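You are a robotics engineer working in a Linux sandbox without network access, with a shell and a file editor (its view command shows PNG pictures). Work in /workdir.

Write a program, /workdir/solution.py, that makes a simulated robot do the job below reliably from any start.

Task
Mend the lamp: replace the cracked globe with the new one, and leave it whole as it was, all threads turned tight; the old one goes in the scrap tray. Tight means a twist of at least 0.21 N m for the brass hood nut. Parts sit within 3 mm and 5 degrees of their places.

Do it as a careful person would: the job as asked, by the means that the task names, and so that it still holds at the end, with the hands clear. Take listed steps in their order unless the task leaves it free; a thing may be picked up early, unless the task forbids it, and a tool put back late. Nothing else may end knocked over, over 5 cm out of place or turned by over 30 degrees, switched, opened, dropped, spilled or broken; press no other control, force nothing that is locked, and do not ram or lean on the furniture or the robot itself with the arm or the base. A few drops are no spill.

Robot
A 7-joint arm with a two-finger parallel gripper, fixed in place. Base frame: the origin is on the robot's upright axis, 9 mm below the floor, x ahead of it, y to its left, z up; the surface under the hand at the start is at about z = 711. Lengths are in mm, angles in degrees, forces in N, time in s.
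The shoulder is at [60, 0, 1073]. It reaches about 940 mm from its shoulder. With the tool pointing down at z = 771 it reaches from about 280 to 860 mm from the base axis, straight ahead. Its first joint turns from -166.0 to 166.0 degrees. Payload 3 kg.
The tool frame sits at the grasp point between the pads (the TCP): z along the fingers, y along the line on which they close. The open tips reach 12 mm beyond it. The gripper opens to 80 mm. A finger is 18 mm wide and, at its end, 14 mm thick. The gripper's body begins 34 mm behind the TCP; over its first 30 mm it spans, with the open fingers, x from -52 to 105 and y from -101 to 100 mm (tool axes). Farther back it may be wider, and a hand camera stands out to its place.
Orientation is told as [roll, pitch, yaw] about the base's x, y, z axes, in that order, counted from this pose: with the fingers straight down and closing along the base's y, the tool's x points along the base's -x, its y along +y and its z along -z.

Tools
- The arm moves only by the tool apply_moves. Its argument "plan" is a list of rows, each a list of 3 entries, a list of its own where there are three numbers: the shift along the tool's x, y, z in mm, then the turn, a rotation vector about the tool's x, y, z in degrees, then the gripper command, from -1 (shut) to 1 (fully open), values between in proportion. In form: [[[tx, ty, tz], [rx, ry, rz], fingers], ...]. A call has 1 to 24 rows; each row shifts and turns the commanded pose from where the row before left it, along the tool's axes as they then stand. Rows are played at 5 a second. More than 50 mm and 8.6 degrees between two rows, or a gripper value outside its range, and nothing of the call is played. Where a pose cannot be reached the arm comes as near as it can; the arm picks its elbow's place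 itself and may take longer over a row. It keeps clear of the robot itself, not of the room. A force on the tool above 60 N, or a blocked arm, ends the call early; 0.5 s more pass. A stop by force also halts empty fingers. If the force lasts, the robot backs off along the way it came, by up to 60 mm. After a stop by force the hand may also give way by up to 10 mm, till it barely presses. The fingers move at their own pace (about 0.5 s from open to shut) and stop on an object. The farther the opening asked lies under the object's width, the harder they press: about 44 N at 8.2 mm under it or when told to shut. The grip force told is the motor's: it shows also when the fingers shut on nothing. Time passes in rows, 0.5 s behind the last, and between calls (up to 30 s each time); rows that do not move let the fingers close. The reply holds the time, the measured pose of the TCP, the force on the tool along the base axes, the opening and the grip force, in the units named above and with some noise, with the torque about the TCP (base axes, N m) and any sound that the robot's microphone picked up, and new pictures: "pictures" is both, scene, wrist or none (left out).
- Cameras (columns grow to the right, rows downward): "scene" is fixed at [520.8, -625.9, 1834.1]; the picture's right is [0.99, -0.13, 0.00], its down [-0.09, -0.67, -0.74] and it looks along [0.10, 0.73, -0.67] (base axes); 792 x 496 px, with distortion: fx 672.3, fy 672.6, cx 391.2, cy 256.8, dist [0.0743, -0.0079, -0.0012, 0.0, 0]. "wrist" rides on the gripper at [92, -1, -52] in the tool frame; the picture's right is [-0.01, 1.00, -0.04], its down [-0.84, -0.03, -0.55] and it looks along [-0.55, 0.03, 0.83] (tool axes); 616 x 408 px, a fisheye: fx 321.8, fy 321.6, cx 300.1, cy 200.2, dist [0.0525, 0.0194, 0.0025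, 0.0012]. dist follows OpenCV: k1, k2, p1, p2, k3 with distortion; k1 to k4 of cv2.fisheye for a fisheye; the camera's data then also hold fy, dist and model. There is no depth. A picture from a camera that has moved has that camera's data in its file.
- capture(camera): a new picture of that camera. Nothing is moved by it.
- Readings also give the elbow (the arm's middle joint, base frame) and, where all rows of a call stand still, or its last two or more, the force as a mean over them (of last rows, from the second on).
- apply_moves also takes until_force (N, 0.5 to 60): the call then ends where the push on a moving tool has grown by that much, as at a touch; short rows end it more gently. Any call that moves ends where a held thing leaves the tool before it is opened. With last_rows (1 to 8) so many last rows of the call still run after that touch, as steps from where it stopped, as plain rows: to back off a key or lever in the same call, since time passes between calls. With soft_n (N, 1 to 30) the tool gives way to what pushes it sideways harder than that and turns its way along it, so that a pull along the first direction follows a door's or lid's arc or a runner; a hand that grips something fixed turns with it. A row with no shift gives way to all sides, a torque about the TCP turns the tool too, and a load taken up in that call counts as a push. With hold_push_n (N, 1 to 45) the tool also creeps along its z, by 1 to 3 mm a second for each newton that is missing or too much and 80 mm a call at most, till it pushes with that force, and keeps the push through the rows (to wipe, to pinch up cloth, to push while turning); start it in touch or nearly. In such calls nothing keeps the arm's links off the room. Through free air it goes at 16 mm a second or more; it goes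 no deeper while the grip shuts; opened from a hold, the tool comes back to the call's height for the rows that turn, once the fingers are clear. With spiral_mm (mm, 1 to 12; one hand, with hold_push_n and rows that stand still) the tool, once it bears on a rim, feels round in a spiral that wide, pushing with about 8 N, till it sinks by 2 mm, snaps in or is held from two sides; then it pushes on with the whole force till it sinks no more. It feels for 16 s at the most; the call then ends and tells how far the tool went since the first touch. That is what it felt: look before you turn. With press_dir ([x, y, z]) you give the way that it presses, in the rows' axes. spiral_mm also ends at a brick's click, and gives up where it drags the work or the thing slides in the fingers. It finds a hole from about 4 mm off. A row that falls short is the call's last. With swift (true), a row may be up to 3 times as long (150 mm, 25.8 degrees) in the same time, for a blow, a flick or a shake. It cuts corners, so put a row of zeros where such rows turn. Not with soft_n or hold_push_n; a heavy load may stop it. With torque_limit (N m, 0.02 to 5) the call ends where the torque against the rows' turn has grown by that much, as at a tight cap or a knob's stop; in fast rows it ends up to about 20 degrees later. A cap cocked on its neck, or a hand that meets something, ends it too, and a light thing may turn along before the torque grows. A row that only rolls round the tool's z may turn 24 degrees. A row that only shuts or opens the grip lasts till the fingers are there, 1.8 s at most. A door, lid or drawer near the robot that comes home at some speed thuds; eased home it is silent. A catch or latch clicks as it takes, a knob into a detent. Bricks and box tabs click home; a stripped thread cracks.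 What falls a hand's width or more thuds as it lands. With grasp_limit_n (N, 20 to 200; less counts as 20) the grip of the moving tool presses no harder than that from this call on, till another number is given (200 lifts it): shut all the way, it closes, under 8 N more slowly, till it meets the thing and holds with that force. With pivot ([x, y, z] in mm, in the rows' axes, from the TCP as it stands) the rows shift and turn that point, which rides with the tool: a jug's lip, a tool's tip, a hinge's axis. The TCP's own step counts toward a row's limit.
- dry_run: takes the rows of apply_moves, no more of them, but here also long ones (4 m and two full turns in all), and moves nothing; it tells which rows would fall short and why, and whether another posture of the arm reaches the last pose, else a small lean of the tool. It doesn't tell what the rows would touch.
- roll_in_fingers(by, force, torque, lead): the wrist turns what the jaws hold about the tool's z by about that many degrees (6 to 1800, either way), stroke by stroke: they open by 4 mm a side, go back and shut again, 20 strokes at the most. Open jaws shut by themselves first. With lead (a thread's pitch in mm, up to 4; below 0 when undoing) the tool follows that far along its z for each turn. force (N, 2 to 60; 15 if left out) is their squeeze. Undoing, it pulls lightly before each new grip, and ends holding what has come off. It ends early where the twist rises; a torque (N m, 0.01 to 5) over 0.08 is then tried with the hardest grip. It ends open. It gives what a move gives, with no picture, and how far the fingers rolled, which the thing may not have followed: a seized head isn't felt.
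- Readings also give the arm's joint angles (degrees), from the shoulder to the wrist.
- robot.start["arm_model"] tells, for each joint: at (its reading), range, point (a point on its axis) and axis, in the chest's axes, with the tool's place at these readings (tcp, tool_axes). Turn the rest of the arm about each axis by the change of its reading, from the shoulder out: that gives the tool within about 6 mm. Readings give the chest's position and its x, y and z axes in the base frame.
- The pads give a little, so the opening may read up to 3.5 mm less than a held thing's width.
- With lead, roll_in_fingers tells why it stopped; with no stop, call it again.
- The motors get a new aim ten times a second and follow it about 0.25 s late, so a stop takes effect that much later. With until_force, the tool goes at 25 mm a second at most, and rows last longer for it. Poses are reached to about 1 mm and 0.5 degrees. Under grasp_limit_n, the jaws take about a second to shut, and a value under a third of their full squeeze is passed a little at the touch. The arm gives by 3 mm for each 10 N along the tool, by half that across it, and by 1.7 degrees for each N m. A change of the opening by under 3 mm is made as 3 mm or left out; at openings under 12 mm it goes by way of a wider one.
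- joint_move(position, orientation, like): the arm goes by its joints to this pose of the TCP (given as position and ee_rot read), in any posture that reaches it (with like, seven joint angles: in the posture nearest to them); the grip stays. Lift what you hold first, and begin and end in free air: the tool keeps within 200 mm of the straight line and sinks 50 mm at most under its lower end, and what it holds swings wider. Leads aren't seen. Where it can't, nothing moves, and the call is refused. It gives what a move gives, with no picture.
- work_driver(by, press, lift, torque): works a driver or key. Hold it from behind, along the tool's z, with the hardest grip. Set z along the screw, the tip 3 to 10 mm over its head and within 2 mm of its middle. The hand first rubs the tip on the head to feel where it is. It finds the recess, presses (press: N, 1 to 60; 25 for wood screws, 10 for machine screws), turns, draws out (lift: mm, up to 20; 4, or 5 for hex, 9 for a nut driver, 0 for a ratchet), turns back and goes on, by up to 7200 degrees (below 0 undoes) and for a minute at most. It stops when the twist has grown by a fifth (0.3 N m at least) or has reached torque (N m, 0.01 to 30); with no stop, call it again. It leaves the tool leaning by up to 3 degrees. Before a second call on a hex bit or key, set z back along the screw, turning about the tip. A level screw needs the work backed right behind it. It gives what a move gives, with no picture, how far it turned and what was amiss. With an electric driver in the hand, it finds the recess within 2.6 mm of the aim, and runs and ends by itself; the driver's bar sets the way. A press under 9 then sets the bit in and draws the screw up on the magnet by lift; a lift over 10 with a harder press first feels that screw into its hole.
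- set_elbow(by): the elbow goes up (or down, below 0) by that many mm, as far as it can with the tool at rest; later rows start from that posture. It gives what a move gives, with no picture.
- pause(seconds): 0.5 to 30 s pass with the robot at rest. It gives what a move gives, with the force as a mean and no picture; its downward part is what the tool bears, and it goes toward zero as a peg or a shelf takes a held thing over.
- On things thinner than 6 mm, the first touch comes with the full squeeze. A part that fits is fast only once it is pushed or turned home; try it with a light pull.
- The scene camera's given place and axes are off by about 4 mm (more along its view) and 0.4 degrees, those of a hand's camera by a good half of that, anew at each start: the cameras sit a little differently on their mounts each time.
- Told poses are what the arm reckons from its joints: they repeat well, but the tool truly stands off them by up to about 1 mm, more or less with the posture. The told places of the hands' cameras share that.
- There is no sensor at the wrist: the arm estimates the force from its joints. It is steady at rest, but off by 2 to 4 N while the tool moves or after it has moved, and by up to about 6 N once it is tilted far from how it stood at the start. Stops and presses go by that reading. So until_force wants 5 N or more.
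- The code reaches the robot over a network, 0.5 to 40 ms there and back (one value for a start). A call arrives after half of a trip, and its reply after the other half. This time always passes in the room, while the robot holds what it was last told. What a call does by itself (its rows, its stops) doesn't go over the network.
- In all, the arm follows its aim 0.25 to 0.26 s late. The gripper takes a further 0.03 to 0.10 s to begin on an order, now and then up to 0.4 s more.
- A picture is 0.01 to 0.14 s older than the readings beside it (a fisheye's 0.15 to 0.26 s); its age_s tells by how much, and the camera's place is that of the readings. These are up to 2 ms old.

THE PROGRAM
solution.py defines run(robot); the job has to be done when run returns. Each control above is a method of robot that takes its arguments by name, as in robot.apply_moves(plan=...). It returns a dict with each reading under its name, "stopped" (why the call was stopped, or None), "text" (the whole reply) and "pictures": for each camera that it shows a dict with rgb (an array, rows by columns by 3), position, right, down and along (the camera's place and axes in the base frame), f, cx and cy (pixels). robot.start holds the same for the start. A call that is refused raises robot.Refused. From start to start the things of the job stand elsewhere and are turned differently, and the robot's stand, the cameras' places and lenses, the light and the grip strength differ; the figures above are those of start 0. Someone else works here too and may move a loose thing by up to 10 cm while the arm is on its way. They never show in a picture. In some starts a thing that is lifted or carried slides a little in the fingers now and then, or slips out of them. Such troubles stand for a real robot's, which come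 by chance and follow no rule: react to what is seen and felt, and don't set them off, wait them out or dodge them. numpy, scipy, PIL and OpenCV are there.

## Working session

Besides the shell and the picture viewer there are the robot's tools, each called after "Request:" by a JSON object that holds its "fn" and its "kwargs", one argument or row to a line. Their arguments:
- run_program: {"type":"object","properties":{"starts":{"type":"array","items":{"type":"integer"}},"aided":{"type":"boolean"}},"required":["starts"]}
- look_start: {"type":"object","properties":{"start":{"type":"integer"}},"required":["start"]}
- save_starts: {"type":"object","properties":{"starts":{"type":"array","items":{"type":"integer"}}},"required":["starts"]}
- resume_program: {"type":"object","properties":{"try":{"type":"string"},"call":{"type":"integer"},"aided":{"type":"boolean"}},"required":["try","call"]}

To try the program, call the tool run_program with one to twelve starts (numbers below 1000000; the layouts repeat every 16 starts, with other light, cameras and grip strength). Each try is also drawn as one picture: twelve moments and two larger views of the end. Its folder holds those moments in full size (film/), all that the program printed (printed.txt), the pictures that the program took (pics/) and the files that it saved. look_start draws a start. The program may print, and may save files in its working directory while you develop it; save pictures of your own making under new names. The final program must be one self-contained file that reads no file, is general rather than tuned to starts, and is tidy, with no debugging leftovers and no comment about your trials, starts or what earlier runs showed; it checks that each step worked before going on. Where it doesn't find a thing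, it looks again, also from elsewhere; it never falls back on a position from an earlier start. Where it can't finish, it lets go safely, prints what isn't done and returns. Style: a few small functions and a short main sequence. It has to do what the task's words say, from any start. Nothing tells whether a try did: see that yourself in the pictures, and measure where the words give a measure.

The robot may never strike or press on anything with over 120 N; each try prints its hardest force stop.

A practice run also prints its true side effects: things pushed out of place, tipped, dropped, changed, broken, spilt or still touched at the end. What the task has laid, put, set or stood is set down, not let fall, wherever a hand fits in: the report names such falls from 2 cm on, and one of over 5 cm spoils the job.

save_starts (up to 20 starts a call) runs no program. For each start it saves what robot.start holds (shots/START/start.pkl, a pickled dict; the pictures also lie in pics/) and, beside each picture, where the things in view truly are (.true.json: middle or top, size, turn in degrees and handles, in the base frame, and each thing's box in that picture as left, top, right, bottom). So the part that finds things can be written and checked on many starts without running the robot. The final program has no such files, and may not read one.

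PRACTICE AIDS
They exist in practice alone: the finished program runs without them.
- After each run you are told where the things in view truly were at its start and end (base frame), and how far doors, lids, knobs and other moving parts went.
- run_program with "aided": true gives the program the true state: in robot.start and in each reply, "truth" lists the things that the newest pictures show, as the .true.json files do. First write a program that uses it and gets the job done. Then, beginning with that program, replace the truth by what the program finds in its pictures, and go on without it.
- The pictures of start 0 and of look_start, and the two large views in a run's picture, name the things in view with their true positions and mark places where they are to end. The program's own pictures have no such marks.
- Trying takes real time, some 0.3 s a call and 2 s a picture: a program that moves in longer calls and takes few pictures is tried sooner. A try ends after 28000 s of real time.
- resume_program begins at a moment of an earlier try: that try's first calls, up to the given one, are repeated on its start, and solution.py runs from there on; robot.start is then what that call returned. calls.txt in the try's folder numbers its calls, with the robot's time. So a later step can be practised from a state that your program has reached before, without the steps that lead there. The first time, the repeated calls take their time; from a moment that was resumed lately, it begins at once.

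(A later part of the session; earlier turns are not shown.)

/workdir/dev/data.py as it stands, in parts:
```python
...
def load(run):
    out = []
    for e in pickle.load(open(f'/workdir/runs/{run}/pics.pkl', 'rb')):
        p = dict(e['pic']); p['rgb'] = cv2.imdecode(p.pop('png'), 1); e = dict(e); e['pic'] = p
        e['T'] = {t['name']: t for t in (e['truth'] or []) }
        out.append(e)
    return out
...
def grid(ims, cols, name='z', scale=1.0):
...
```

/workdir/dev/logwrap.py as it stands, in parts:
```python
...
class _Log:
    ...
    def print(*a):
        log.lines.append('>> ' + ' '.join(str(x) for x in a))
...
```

View /workdir/pics/z.png

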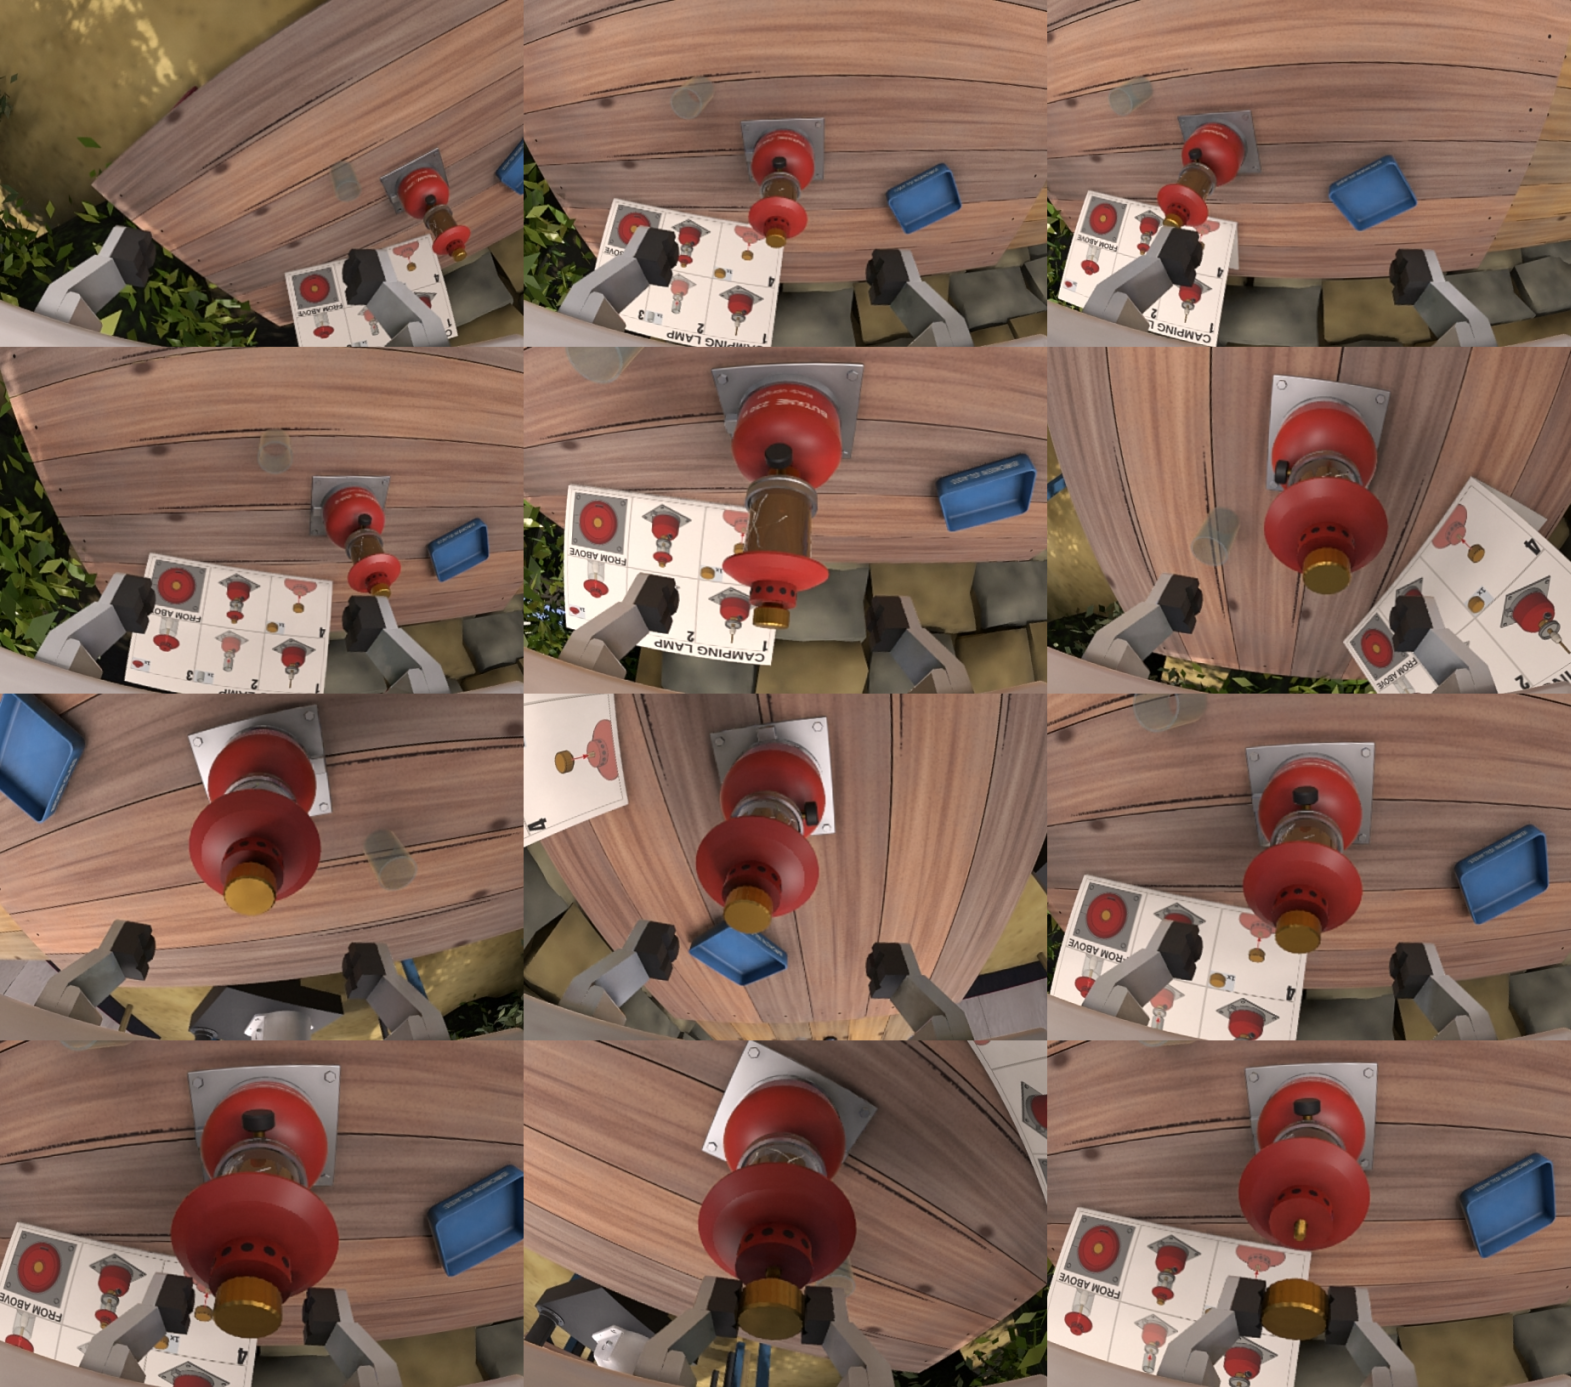

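```bash
cd /workdir && python - <<'EOF'
import sys; sys.path.insert(0,'dev')
from data import *
d=load('007_start8')
idx=[14,15,18,19,20,21,22,23,25,26,27,28,29,30,31,32,33,35,37,43]
print([(i,d[i]['where']) for i in idx])
grid([d[i]['pic']['rgb'] for i in idx],4,scale=0.75)
EOF
```

```text
[(14, 'park>look:held nut'), (15, 'park>look:parked nut'), (18, 'look:held hood'), (19, 'park>look:held hood'), (20, 'park>look:parked hood'), (21, 'look:over old'), (22, 'look:held old'), (23, 'look:held old'), (25, 'look:tray'), (26, 'look:parked old'), (27, 'look:over new'), (28, 'look:near new'), (29, 'look:near new'), (30, 'look:held new'), (31, 'look:held new'), (32, 'look:held new'), (33, 'look:held new'), (35, 'look:seated new'), (37, 'fetch>look:near lamp hood'), (43, 'fetch>look:near brass hood nut')]
```

View /workdir/pics/z.png

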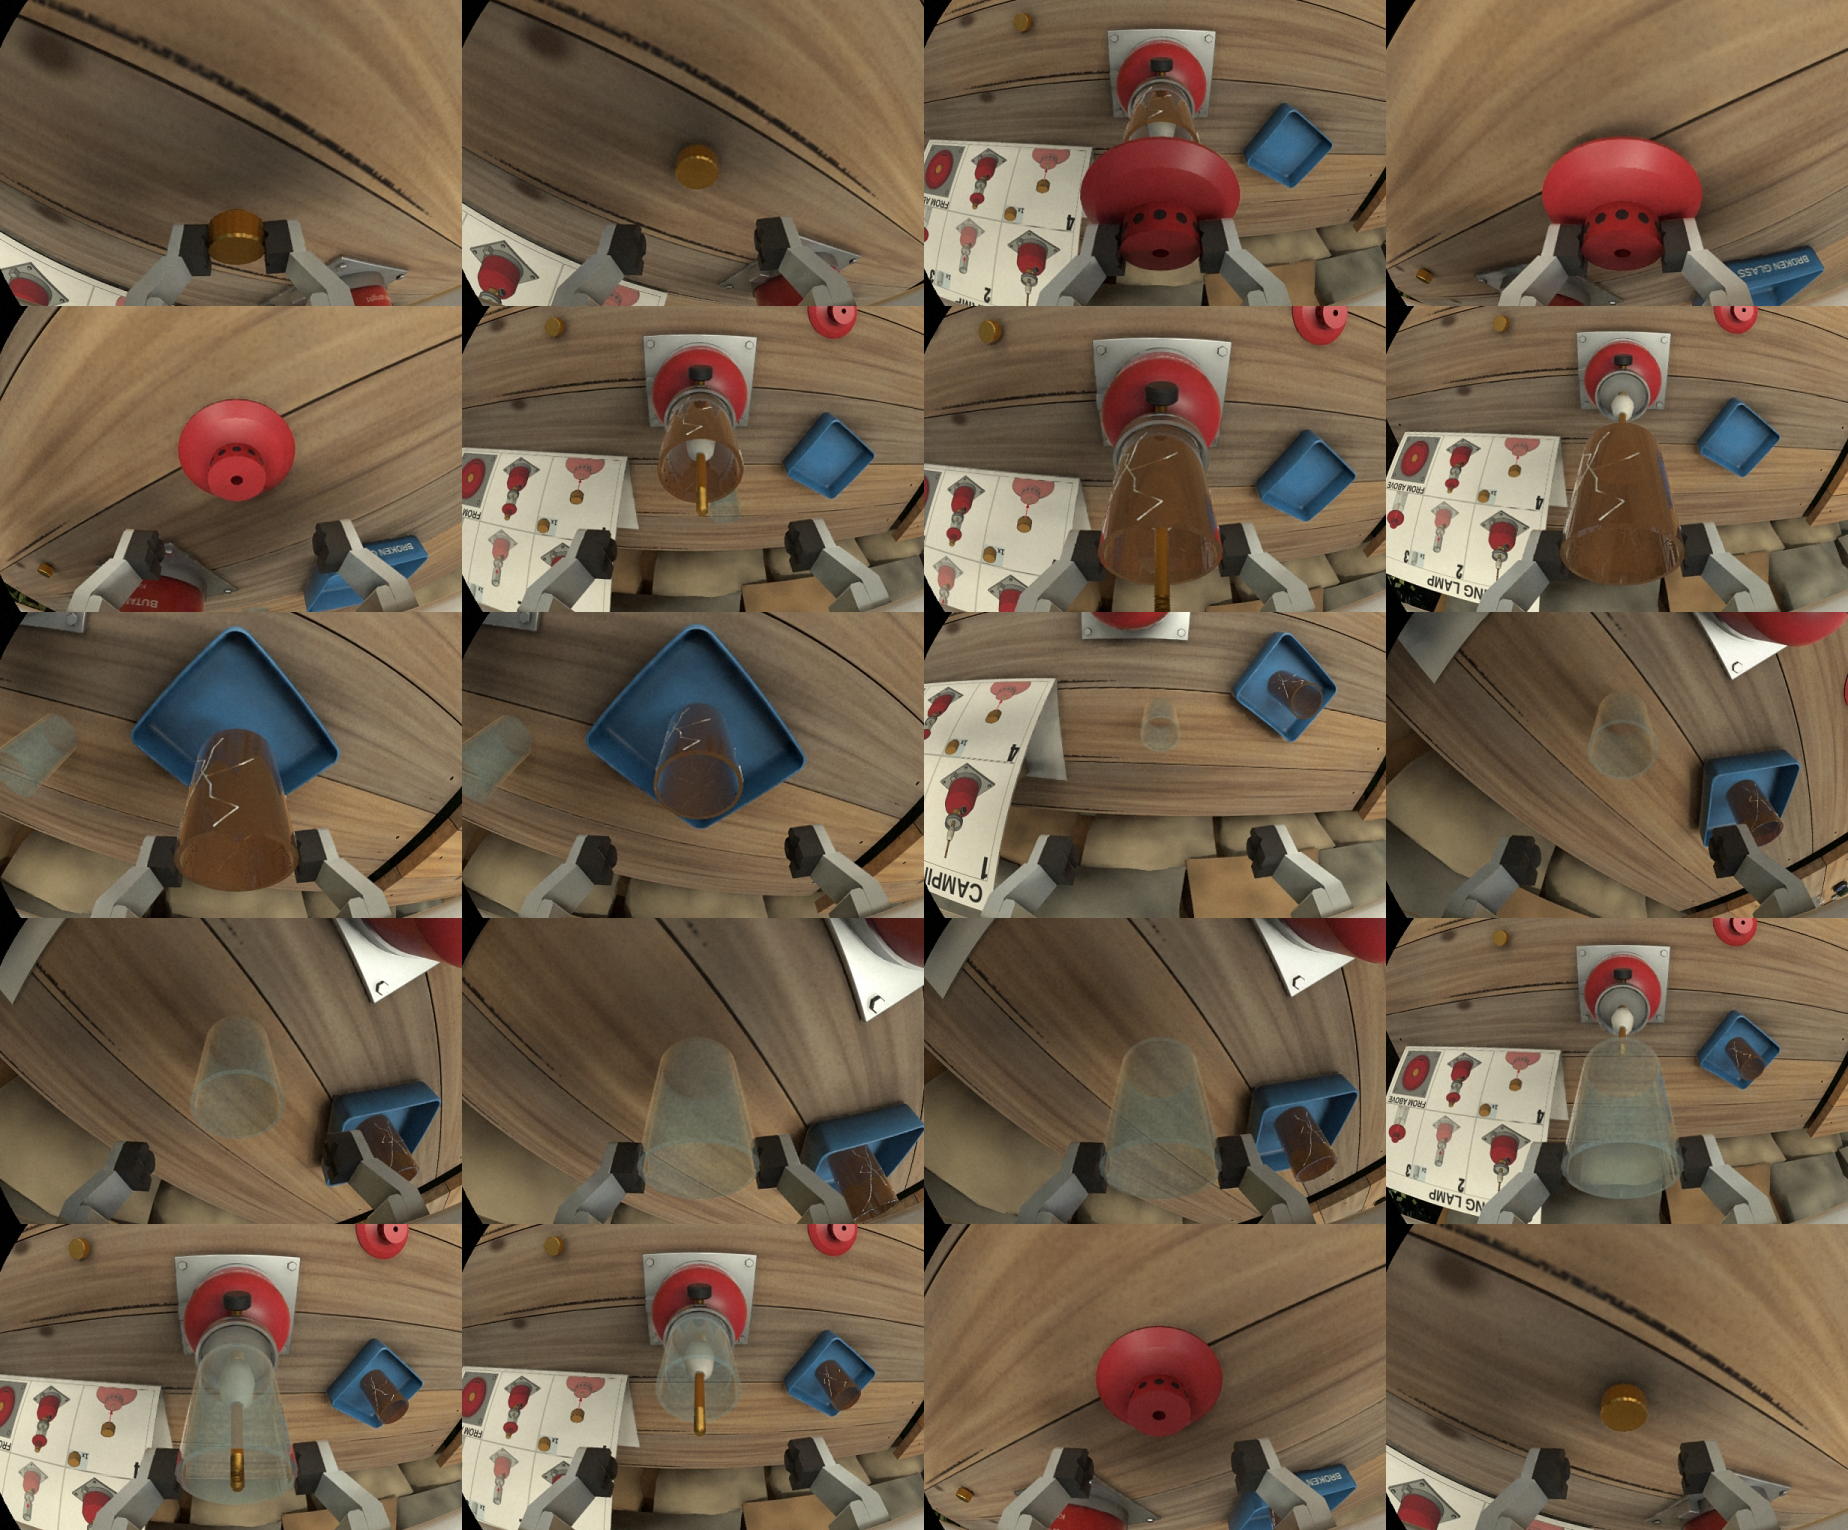

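```bash
cd /workdir && python dev/slides.py runs/007* runs/008* runs/010* | cut -c1-220; python - <<'EOF'
import sys; sys.path.insert(0,'dev')
from data import *
ims=[]
for r in (4,7,9,11,12,13,14,24):
    d=load(f'011_start{r}')
    print(r,[(i,e['where'].split(':')[-1]) for i,e in enumerate(d) if i>10])
    e=d[-1]
    print({k:(t.get('centre'),t.get('tilt')) for k,t in e['T'].items() if 'centre' in t and k!='leaflet'})
EOF
```

```text
== runs/007_start1
  # 69 t 273.6 held 8.3 cracked globe off [ -0.3  -0.2 -33. ] -> [  0.6  -0.7 -35.8] tilt 0 w 49.6 21.4 
  # 73 t 279.7 held 14.4 cracked globe off [  0.5  -0.4 -36.1] -> [  3.   -2.2 -43.5] tilt 0 w 79.6 0.0 
  # 126 t 343.4 MOVED brass hood nut [ 41 -48   0] dist 42 0
== runs/007_start10
  # 65 t 274.8 held 4.0 cracked globe off [ -0.2   0.1 -31.7] -> [  -0.7    0.6 -141.1] tilt 0 w 27.5 0.1 LEFT
  # 90 t 304.1 held 3.3 new globe off [ -0.4  -0.3 -29.5] -> [  0.5  -0.6 -31.3] tilt 0 w 43.5 21.6 
  # 95 t 310.2 held 9.4 new globe off [ -1.2  -0.8 -32.9] -> [  0.    0.2 -11.2] tilt 0 w 43.8 22.8 
  # 113 t 329.1 MOVED new globe [  80  103 -173] dist 44 87
  # 115 t 330.1 MOVED new globe [18 44 -7] dist 243 90
== runs/007_start5
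  # 67 t 246.7 held 6.9 cracked globe off [  0.    0.  -39.3] -> [ -0.2   0.1 -46.1] tilt 0 w 55.2 22.9 
  # 69 t 248.4 held 8.6 cracked globe off [ -0.2   0.1 -46.1] -> [ -0.2  -0.7 -60.5] tilt 0 w 51.2 0.0 
  # 71 t 248.9 MOVED cracked globe [ 19  22 -30] dist 60 64
  # 72 t 253.8 MOVED cracked globe [-24   9 -14] dist 38 90
  # 73 t 255.3 MOVED cracked globe [-17   2   0] dist 51 90
== runs/007_start8
== runs/008_start10
  # 152 t 393.0 held 1.9 brass hood nut off [ 0.3  0.7 -5. ] -> [ 0.4  0.6 -6.6] tilt 0 w 20.8 22.4 
== runs/008_start15
  # 84 t 306.0 MOVED scrap tray [  1 -10   0] dist 195 0
  # 84 t 306.0 held 18.4 cracked globe off [ -0.7  -0.8 -20.2] -> [   4.3   -3.4 -183.1] tilt 90 w 80.0 0.0 
  # 85 t 307.6 MOVED cracked globe [-5  2  0] dist 253 90
== runs/008_start2
  # 29 t 279.9 held 6.7 brass hood nut off [ 0.1  0.1 -8.5] -> [ -0.2  -0.3 -10.4] tilt 1 w 21.9 60.7 
  # 51 t 306.7 held 5.0 lamp hood off [ -0.4  -0.1 -12.7] -> [  10.6  -11.7 -244.6] tilt 0 w 14.7 0.1 LEFT
  # 55 t 312.4 MOVED lamp hood [ 0 -6  1] dist 30 0
  # 72 t 338.6 held 4.2 cracked globe off [  0.1  -0.6 -14.4] -> [ -0.2  -0.7 -35.9] tilt 0 w 46.9 25.2 
  # 132 t 417.4 held 2.0 lamp hood off [  0.    0.1 -13.5] -> [  0.1   0.  -20.5] tilt 0 w 29.4 20.9 
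  # 159 t 506.9 held 68.5 brass hood nut off [ 0.4 -0.4 -5.6] -> [ 0.6 -1.2 -9.6] tilt 0 w 35.4 0.1 
== runs/008_start3
  # 36 t 204.5 held 17.3 brass hood nut off [-0.1  0.3 -7.2] -> [  5.6 -10.7  -6.9] tilt 0 w 49.9 0.1 
  # 81 t 268.8 held 19.2 cracked globe off [ -0.4   0.3 -21.6] -> [ -3.4  -7.8 -29.7] tilt 0 w 80.1 0.0 
  # 132 t 339.0 held 2.1 lamp hood off [  0.9   1.  -13.6] -> [  0.1  -0.1 -18.3] tilt 0 w 33.0 22.6 
== runs/008_start5
  # 28 t 193.9 held 6.7 brass hood nut off [ 0.1 -0.2 -5.9] -> [ 0.3  0.8 -7.8] tilt 0 w 26.4 58.3 
  # 105 t 297.9 held 3.6 new globe off [  0.3   0.6 -23.4] -> [  27.4   -8.2 -273. ] tilt 91 w 40.6 0.1 LEFT
  # 106 t 300.1 MOVED new globe [ 5  2 -1] dist 402 90
== runs/008_start6
  # 116 t 451.6 held 15.5 new globe off [ -0.3  -0.6 -12.1] -> [ -1.3  -1.6 -18.1] tilt 0 w 79.7 0.0 
== runs/010_start10
4 [(11, 'held brass hood nut'), (12, 'fallen brass hood nut'), (13, 'fallen brass hood nut'), (14, 'fallen brass hood nut'), (15, 'fallen brass hood nut'), (16, 'fallen brass hood nut'), (17, 'over hood'), (18, 'held hood'), (19, 'held lamp hood'), (20, 'fallen lamp hood'), (21, 'fallen lamp hood'), (22, 'fallen lamp hood'), (23, 'fallen lamp hood'), (24, 'fallen lamp hood'), (25, 'over old'), (26, 'held old'), (27, 'held cracked globe'), (28, 'fallen cracked globe'), (29, 'fallen cracked globe'), (30, 'fallen cracked globe'), (31, 'fallen cracked globe'), (32, 'fallen cracked globe')]
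{'new globe': ([755.0, 222.0, 793.0], 0), 'lamp hood': ([471.0, 429.0, 769.0], 0), 'brass hood nut': ([453.0, 296.0, 764.0], 180), 'cracked globe': ([544.0, 303.0, 793.0], 0), 'scrap tray': ([434.0, 611.0, 773.0], 0)}
7 [(11, 'held brass hood nut'), (12, 'fallen brass hood nut'), (13, 'fallen brass hood nut'), (14, 'fallen brass hood nut'), (15, 'fallen brass hood nut'), (16, 'fallen brass hood nut'), (17, 'over hood'), (18, 'held hood'), (19, 'held lamp hood'), (20, 'fallen lamp hood'), (21, 'fallen lamp hood'), (22, 'fallen lamp hood'), (23, 'fallen lamp hood'), (24, 'fallen lamp hood'), (25, 'over old'), (26, 'held old'), (27, 'held cracked globe'), (28, 'fallen cracked globe'), (29, 'fallen cracked globe'), (30, 'fallen cracked globe'), (31, 'fallen cracked globe'), (32, 'fallen cracked globe')]
{'new globe': ([676.0, -427.0, 770.0], 0), 'lamp hood': ([598.0, -287.0, 748.0], 0), 'brass hood nut': ([502.0, -322.0, 747.0], 86), 'cracked globe': ([614.0, -119.0, 770.0], 0), 'scrap tray': ([671.0, 95.0, 754.0], 0)}
9 [(11, 'held brass hood nut'), (12, 'fallen brass hood nut'), (13, 'fallen brass hood nut'), (14, 'fallen brass hood nut'), (15, 'fallen brass hood nut'), (16, 'fallen brass hood nut'), (17, 'over hood'), (18, 'held hood'), (19, 'held lamp hood'), (20, 'fallen lamp hood'), (21, 'fallen lamp hood'), (22, 'fallen lamp hood'), (23, 'fallen lamp hood'), (24, 'fallen lamp hood'), (25, 'over old'), (26, 'held old'), (27, 'held cracked globe'), (28, 'fallen cracked globe'), (29, 'fallen cracked globe'), (30, 'fallen cracked globe'), (31, 'fallen cracked globe'), (32, 'fallen cracked globe')]
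{'new globe': ([669.0, 350.0, 755.0], 0), 'lamp hood': ([468.0, 400.0, 738.0], 10), 'brass hood nut': ([458.0, 349.0, 726.0], 180), 'cracked globe': ([19.0, 575.0, 744.0], 90)}
11 [(11, 'held brass hood nut'), (12, 'fallen brass hood nut'), (13, 'fallen brass hood nut'), (14, 'fallen brass hood nut'), (15, 'fallen brass hood nut'), (16, 'fallen brass hood nut'), (17, 'over hood'), (18, 'held hood'), (19, 'held lamp hood'), (20, 'fallen lamp hood'), (21, 'fallen lamp hood'), (22, 'fallen lamp hood'), (23, 'fallen lamp hood'), (24, 'fallen lamp hood'), (25, 'over old'), (26, 'held old'), (27, 'held cracked globe'), (28, 'fallen cracked globe'), (29, 'fallen cracked globe'), (30, 'fallen cracked globe')]
{'new globe': ([614.0, 319.0, 703.0], 0), 'lamp hood': ([517.0, 435.0, 682.0], 0), 'brass hood nut': ([478.0, 511.0, 678.0], 0), 'scrap tray': ([343.0, 676.0, 686.0], 0)}
12 [(11, 'held brass hood nut'), (12, 'fallen brass hood nut'), (13, 'fallen brass hood nut'), (14, 'fallen brass hood nut'), (15, 'fallen brass hood nut'), (16, 'fallen brass hood nut'), (17, 'over hood'), (18, 'held hood'), (19, 'held lamp hood'), (20, 'fallen lamp hood'), (21, 'fallen lamp hood'), (22, 'fallen lamp hood'), (23, 'over old'), (24, 'held old'), (25, 'held cracked globe'), (26, 'fallen cracked globe'), (27, 'fallen cracked globe'), (28, 'fallen cracked globe'), (29, 'fallen cracked globe'), (30, 'fallen cracked globe')]
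{'new globe': ([581.0, -158.0, 816.0], 0), 'brass hood nut': ([598.0, -72.0, 786.0], 0), 'cracked globe': ([501.0, -88.0, 803.0], 90)}
13 [(11, 'held brass hood nut'), (12, 'fallen brass hood nut'), (13, 'fallen brass hood nut'), (14, 'fallen brass hood nut'), (15, 'fallen brass hood nut'), (16, 'fallen brass hood nut'), (17, 'over hood'), (18, 'held hood'), (19, 'held lamp hood'), (20, 'fallen lamp hood'), (21, 'fallen lamp hood'), (22, 'fallen lamp hood'), (23, 'fallen lamp hood'), (24, 'fallen lamp hood'), (25, 'over old'), (26, 'held old'), (27, 'held cracked globe'), (28, 'fallen cracked globe'), (29, 'fallen cracked globe'), (30, 'fallen cracked globe')]
{'new globe': ([573.0, 336.0, 868.0], 0), 'lamp hood': ([312.0, 365.0, 842.0], 0), 'brass hood nut': ([300.0, 435.0, 837.0], 0), 'cracked globe': ([353.0, 166.0, 856.0], 90), 'scrap tray': ([252.0, 528.0, 847.0], 0)}
14 [(11, 'held brass hood nut'), (12, 'fallen brass hood nut'), (13, 'fallen brass hood nut'), (14, 'fallen brass hood nut'), (15, 'fallen brass hood nut'), (16, 'fallen brass hood nut'), (17, 'over hood'), (18, 'held hood'), (19, 'held lamp hood'), (20, 'fallen lamp hood'), (21, 'fallen lamp hood'), (22, 'fallen lamp hood'), (23, 'fallen lamp hood'), (24, 'fallen lamp hood'), (25, 'over old'), (26, 'held old'), (27, 'held cracked globe'), (28, 'fallen cracked globe'), (29, 'fallen cracked globe'), (30, 'fallen cracked globe'), (31, 'fallen cracked globe'), (32, 'fallen cracked globe')]
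{}
24 [(11, 'held brass hood nut'), (12, 'fallen brass hood nut'), (13, 'fallen brass hood nut'), (14, 'fallen brass hood nut'), (15, 'over hood'), (16, 'held hood'), (17, 'held lamp hood'), (18, 'fallen lamp hood'), (19, 'fallen lamp hood'), (20, 'fallen lamp hood'), (21, 'over old'), (22, 'held old'), (23, 'held cracked globe'), (24, 'fallen cracked globe'), (25, 'fallen cracked globe'), (26, 'fallen cracked globe')]
{'new globe': ([476.0, 528.0, 683.0], 0), 'lamp hood': ([211.0, 125.0, 660.0], 180), 'brass hood nut': ([404.0, 169.0, 655.0], 0), 'cracked globe': ([96.0, 254.0, 671.0], 90)}
```

```bash
cd /workdir && cat > dev/t1.py <<'EOF'
import sys; sys.path.insert(0,'dev')
from data import *
RUNS=['007_start1','007_start5','007_start8','007_start10','008_start2','008_start3','008_start6','008_start15']+[f'011_start{r}' for r in (4,7,9,11,12,13,14,24)]
if __name__=='__main__':
  ims=[]
  for r in RUNS[int(sys.argv[1]):int(sys.argv[2])]:
    d=load(r); p=d[2]['pic']; rgb=p['rgb']
    print(r, rgb.shape, p['f'], p['model'], np.round(p['dist'],3), d[0]['pic']['rgb'].shape, d[0]['pic']['f'], d[0]['pic']['model'], d[0]['pic']['position'])
    L=np.log(cv2.GaussianBlur(rgb.astype(np.float32),(0,0),0.8)+8)
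    f=lambda x,a,b:(np.clip((x-a)/(b-a),0,1)*255).astype(np.uint8)
    br=L[...,2]-L[...,0]; m=np.median(br)
    ims+=[rgb,f(L[...,0]-L[...,1],0,1.2),f(br,m-0.3,m+0.5),f(L[...,2]-np.median(L[...,2]),0,1)]
  grid(ims,4,scale=0.62)
EOF
python dev/t1.py 0 8
```

```text
007_start1 (408, 616, 3) 320.5 fisheye [ 0.031  0.031  0.001 -0.   ] (496, 792, 3) 481.8 radial [  -5.5  836.4 1535.5]
007_start5 (408, 616, 3) 303.1 fisheye [0.05  0.027 0.004 0.001] (496, 792, 3) 646.0 radial [ 727.2 -177.4 1910.4]
007_start8 (408, 616, 3) 298.6 fisheye [0.024 0.025 0.    0.   ] (496, 792, 3) 562.2 radial [-258.6  504.8 1485.5]
007_start10 (408, 616, 3) 305.6 fisheye [ 0.044  0.036  0.004 -0.001] (496, 792, 3) 631.1 radial [ 338.8 -138.1 1549.2]
008_start2 (408, 616, 3) 286.4 fisheye [ 0.081  0.027  0.005 -0.   ] (496, 792, 3) 573.8 radial [ 450.1 -762.5 1468.5]
008_start3 (408, 616, 3) 310.2 fisheye [ 0.026  0.021  0.001 -0.   ] (496, 792, 3) 583.2 radial [ 786.2 -563.5 1440.2]
008_start6 (408, 616, 3) 323.6 fisheye [ 0.007  0.018  0.002 -0.001] (496, 792, 3) 665.6 radial [ 674.8 -657.2 1629.4]
008_start15 (408, 616, 3) 297.5 fisheye [0.027 0.019 0.002 0.001] (496, 792, 3) 507.8 radial [-5.0000e-01  6.6550e+02  1.5515e+03]
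```

View /workdir/pics/z.png

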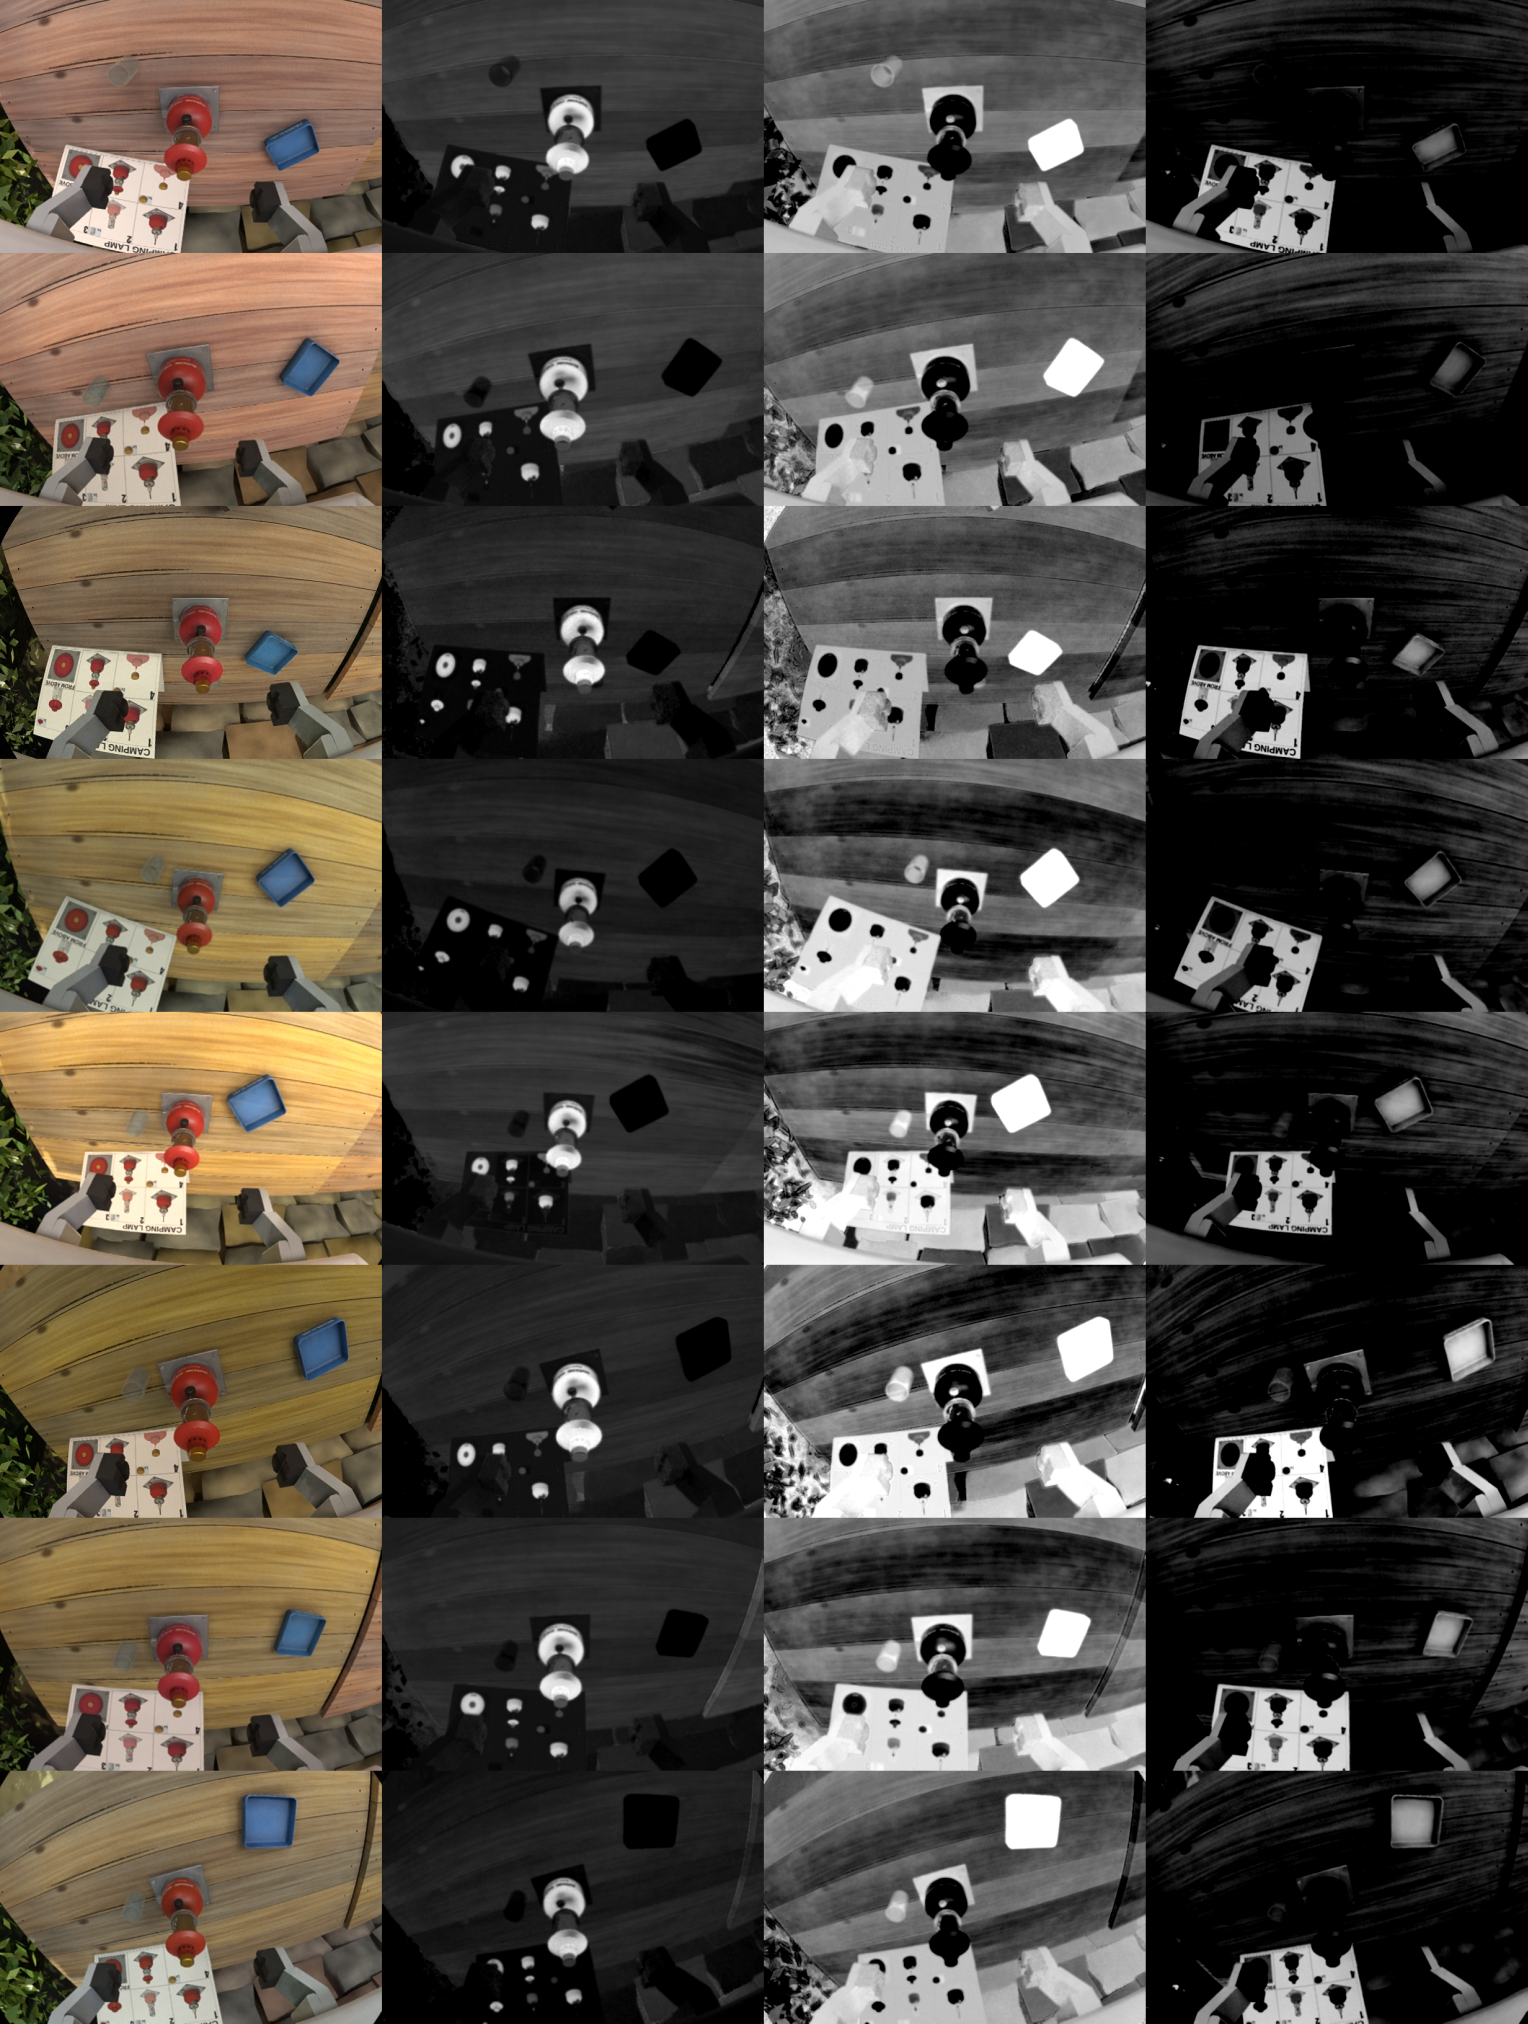

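```bash
cd /workdir && cat > dev/vis.py <<'EOF'
import cv2
import numpy as np
from scipy.spatial.transform import Rotation
UP = np.array([0.0, 0.0, 1.0])

def unit(v):
    return v / (np.linalg.norm(v, axis=-1, keepdims=True) + 1e-9)

class View:
    def __init__(self, picture):
        self.lens = picture
        self.eye = np.array(picture["position"], float)
        self.axes = np.array([picture["right"], picture["down"], picture["along"]], float).T
        self.colour = np.log(cv2.GaussianBlur(picture["rgb"].astype(np.float32), (0, 0), 0.7) + 10)
    def project(self, points):
        lens, k = self.lens, self.lens["dist"]
        x, y, z = np.moveaxis(((points - self.eye) @ self.axes).astype(np.float32), -1, 0)
        side = np.sqrt(x * x + y * y) + 1e-6
        angle = np.arctan2(side, z)
        if lens["model"] == "fisheye":
            ray, terms = angle, k[:4]
        else:
            ray, terms = np.tan(np.minimum(angle, 0.9)), k[:2]
        gain = ray * np.polyval(np.float32([*terms[::-1], 1]), np.minimum(ray * ray, 2)) / side
        return np.stack([lens["cx"] + lens["f"] * gain * x, lens["cy"] + lens["fy"] * gain * y], -1).astype(np.float32)
    def read(self, image, points):
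        return cv2.remap(image, self.project(points), None, cv2.INTER_LINEAR, borderValue=(np.nan,) * 3)

def outline(eye, centre, axis, radius, half, n=10):
    """centre, axis: (N,1,3); radius, half: (N,1,1) or scalars"""
    t = np.linspace(-0.9, 0.9, n)[:, None]
    along = np.sum((eye - centre) * axis, -1, keepdims=True)
    across = eye - centre - along * axis
    u = unit(across); v = np.cross(axis, u)
    graze = np.arccos(np.minimum(1, radius / np.linalg.norm(across, axis=-1, keepdims=True)))
    def point(angle, level):
        return centre + radius * (np.cos(angle) * u + np.sin(angle) * v) + level * half * axis
    ends = [point(np.where(e * along > half, np.pi + t * (np.pi - graze), t * graze), e) for e in (-1, 1)]
    return np.concatenate(ends + [point(e * graze, t[::2] + 0.1) for e in (-1, 1)], 1)
EOF
cat > dev/t2.py <<'EOF'
import sys; sys.path.insert(0,'dev')
from data import *; from vis import *; from t1 import RUNS
np.set_printoptions(precision=3,suppress=True,linewidth=160)
D={}; W=[]
for r in RUNS:
    d=load(r); tz=min(e['T']['new globe']['foot_top_z'][0] for e in d[:3] if 'new globe' in e['T'])
    for e in d:
        if e['cam']!='wrist': continue
        v=View(e['pic'])
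        for n in ('new globe','cracked globe','brass hood nut','lamp hood'):
            t=e['T'].get(n)
            if not t or t['tilt'] or abs(t['foot_top_z'][0]-tz)>1: continue
            c=np.array(t['centre']); R=t['size'][0]/2; h=t['size'][2]/2
            if n=='lamp hood': c[2]=tz+1.5; h=1.5
            px=v.project(c)
            if not(60<px[0]<550 and 40<px[1]<250): continue
            b=3*np.linalg.norm(c-v.eye)/300
            f=lambda c,s: v.read(v.colour,outline(v.eye,c[None,None],UP[None,None],R+s,h+s))[0]
            D.setdefault(n,{}).setdefault(r,[]).append(np.nanmedian(f(c,-b)-f(c,b),0))
            if n=='new globe':
                for k in range(10):
                    q=c+np.r_[np.random.randn(2)*80,0]; w=f(q,-b)-f(q,b)
                    if np.linalg.norm(q-c)>80 and np.abs(w).max()<0.5: W+=list(w)
C=np.cov(np.array(W).T); print(C*1e3, np.linalg.eigh(C)[0]**.5, np.linalg.eigh(C)[1])
for n,x in D.items():
    print(n); M=np.array([np.median(v,0) for v in x.values()]); print(M.T); w=np.linalg.solve(C,M.mean(0)); w/=np.abs(w).max(); print('w',w,M@w,(w@C@w)**.5)
EOF
python dev/t2.py
```

```text
[[ 9.08   8.938  8.652]
 [ 8.938 10.443 10.759]
 [ 8.652 10.759 12.584]] [0.018 0.045 0.173] [[ 0.411 -0.753 -0.515]
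 [-0.809 -0.041 -0.586]
 [ 0.42   0.657 -0.626]]
new globe
[[-0.039 -0.238 -0.013 -0.164 -0.07  -0.053 -0.033 -0.103 -0.158 -0.208 -0.105 -0.154 -0.102 -0.13  -0.17  -0.12 ]
 [ 0.06  -0.098 -0.002 -0.062 -0.016 -0.005  0.018 -0.01   0.038 -0.088 -0.032 -0.118 -0.065 -0.077  0.024 -0.04 ]
 [ 0.054 -0.086  0.036  0.063  0.123  0.245  0.193  0.078  0.091  0.17   0.025  0.146  0.055  0.109  0.034 -0.02 ]]
w [-0.665 -0.508  1.   ] [0.049 0.122 0.046 0.203 0.178 0.283 0.206 0.151 0.177 0.353 0.111 0.308 0.156 0.235 0.135 0.08 ] 0.05379756195271686
brass hood nut
[[-0.027 -0.192  0.071  0.006 -0.13   0.065  0.052  0.183  0.132  0.12   0.305  0.088]
 [-0.054 -0.23  -0.111 -0.002 -0.185 -0.102 -0.117  0.172  0.026 -0.037  0.2    0.02 ]
 [-0.198 -0.67  -0.396 -0.118 -0.342 -0.261 -0.189 -0.088 -0.275 -0.402 -0.052 -0.392]]
w [-0.025  1.    -0.969] [0.138 0.424 0.271 0.113 0.149 0.15  0.065 0.252 0.289 0.35  0.243 0.398] 0.037214082569329954
lamp hood
[[ 0.126 -0.06   0.145 -0.054 -0.103  0.156 -0.033  0.018  0.008 -0.075  0.041 -0.07 ]
 [-0.332 -0.632 -0.113 -0.597 -0.663 -0.646 -0.55  -0.637 -0.562 -0.711 -0.658 -0.831]
 [-0.268 -0.614 -0.016 -0.428 -0.431 -0.408 -0.219 -0.66  -0.383 -0.515 -0.567 -0.461]]
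w [ 0.616 -1.     0.388] [0.305 0.358 0.196 0.398 0.433 0.584 0.445 0.392 0.418 0.465 0.463 0.609] 0.02363698127649654
cracked globe
[[-0.094 -0.16 ]
 [ 0.003 -0.194]
 [-0.08  -0.042]]
w [-1.    -0.141  0.619] [0.044 0.161] 0.06359970752801744
```

```bash
cd /workdir && cat > dev/t3.py <<'EOF'
import sys; sys.path.insert(0,'dev')
from data import *; from vis import *; from t1 import RUNS
def crop(img,px,R,z):
    M=np.array([[z,0,z*(R-px[0])],[0,z,z*(R-px[1])]],float)
    return cv2.warpAffine(img,M,(2*R*z,2*R*z),flags=cv2.INTER_CUBIC),M
ims=[]
for r in RUNS[:8]:
    d=load(r)
    for tag,n,w,lo,hi in (('parked nut','brass hood nut',(0,1,-1),0,1.2),('near new','new globe',(-1,.5,.5),-.7,0)):
        for e in [e for e in d if e['where'].endswith(tag)][:1]:
            v=View(e['pic']); t=e['T'][n]; c=np.array(t['centre']); px=v.project(c)
            o=v.project(outline(v.eye,c[None,None],UP[None,None],t['size'][0]/2,t['size'][2]/2))[0]
            R,z=(50,3) if 'nut' in n else (75,2)
            a,M=crop(e['pic']['rgb'],px,R,z)
            for p in o@M[:,:2].T+M[:,2]: cv2.circle(a,tuple(np.round(p).astype(int)),1,(0,255,0),-1)
            cue=v.colour@np.float32(w); cc,_=crop(cue,px,R,z); lo,hi=np.percentile(cc,[1,99])
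            ims+=[a,(np.clip((cc-lo)/(hi-lo),0,1)*255).astype(np.uint8)]
            print(r,n,round(hi-lo,2),e['pic']['rgb'][int(px[1]),int(px[0])],e['pic'].get('age_s'))
grid(ims,6)
EOF
python dev/t3.py
```

```text
007_start1 brass hood nut 1.03 [100  65  24] 0.193
007_start1 new globe 0.32 [111  87  76] 0.211
007_start5 brass hood nut 0.97 [94 59 18] 0.227
007_start5 new globe 0.33 [99 79 67] 0.226
007_start8 brass hood nut 0.85 [91 61 20] 0.217
007_start8 new globe 0.28 [95 75 55] 0.226
007_start10 brass hood nut 0.63 [84 66 23] 0.173
007_start10 new globe 0.47 [102  89  61] 0.173
008_start2 brass hood nut 1.0 [229 169  75] 0.235
008_start2 new globe 0.38 [115  95  65] 0.258
008_start3 brass hood nut 0.91 [102  69  19] 0.182
008_start3 new globe 0.4 [65 53 27] 0.191
008_start6 brass hood nut 0.39 [89 57 26] 0.241
008_start6 new globe 0.34 [78 67 48] 0.246
008_start15 brass hood nut 0.97 [92 71 23] 0.169
008_start15 new globe 0.34 [75 64 46] 0.156
```

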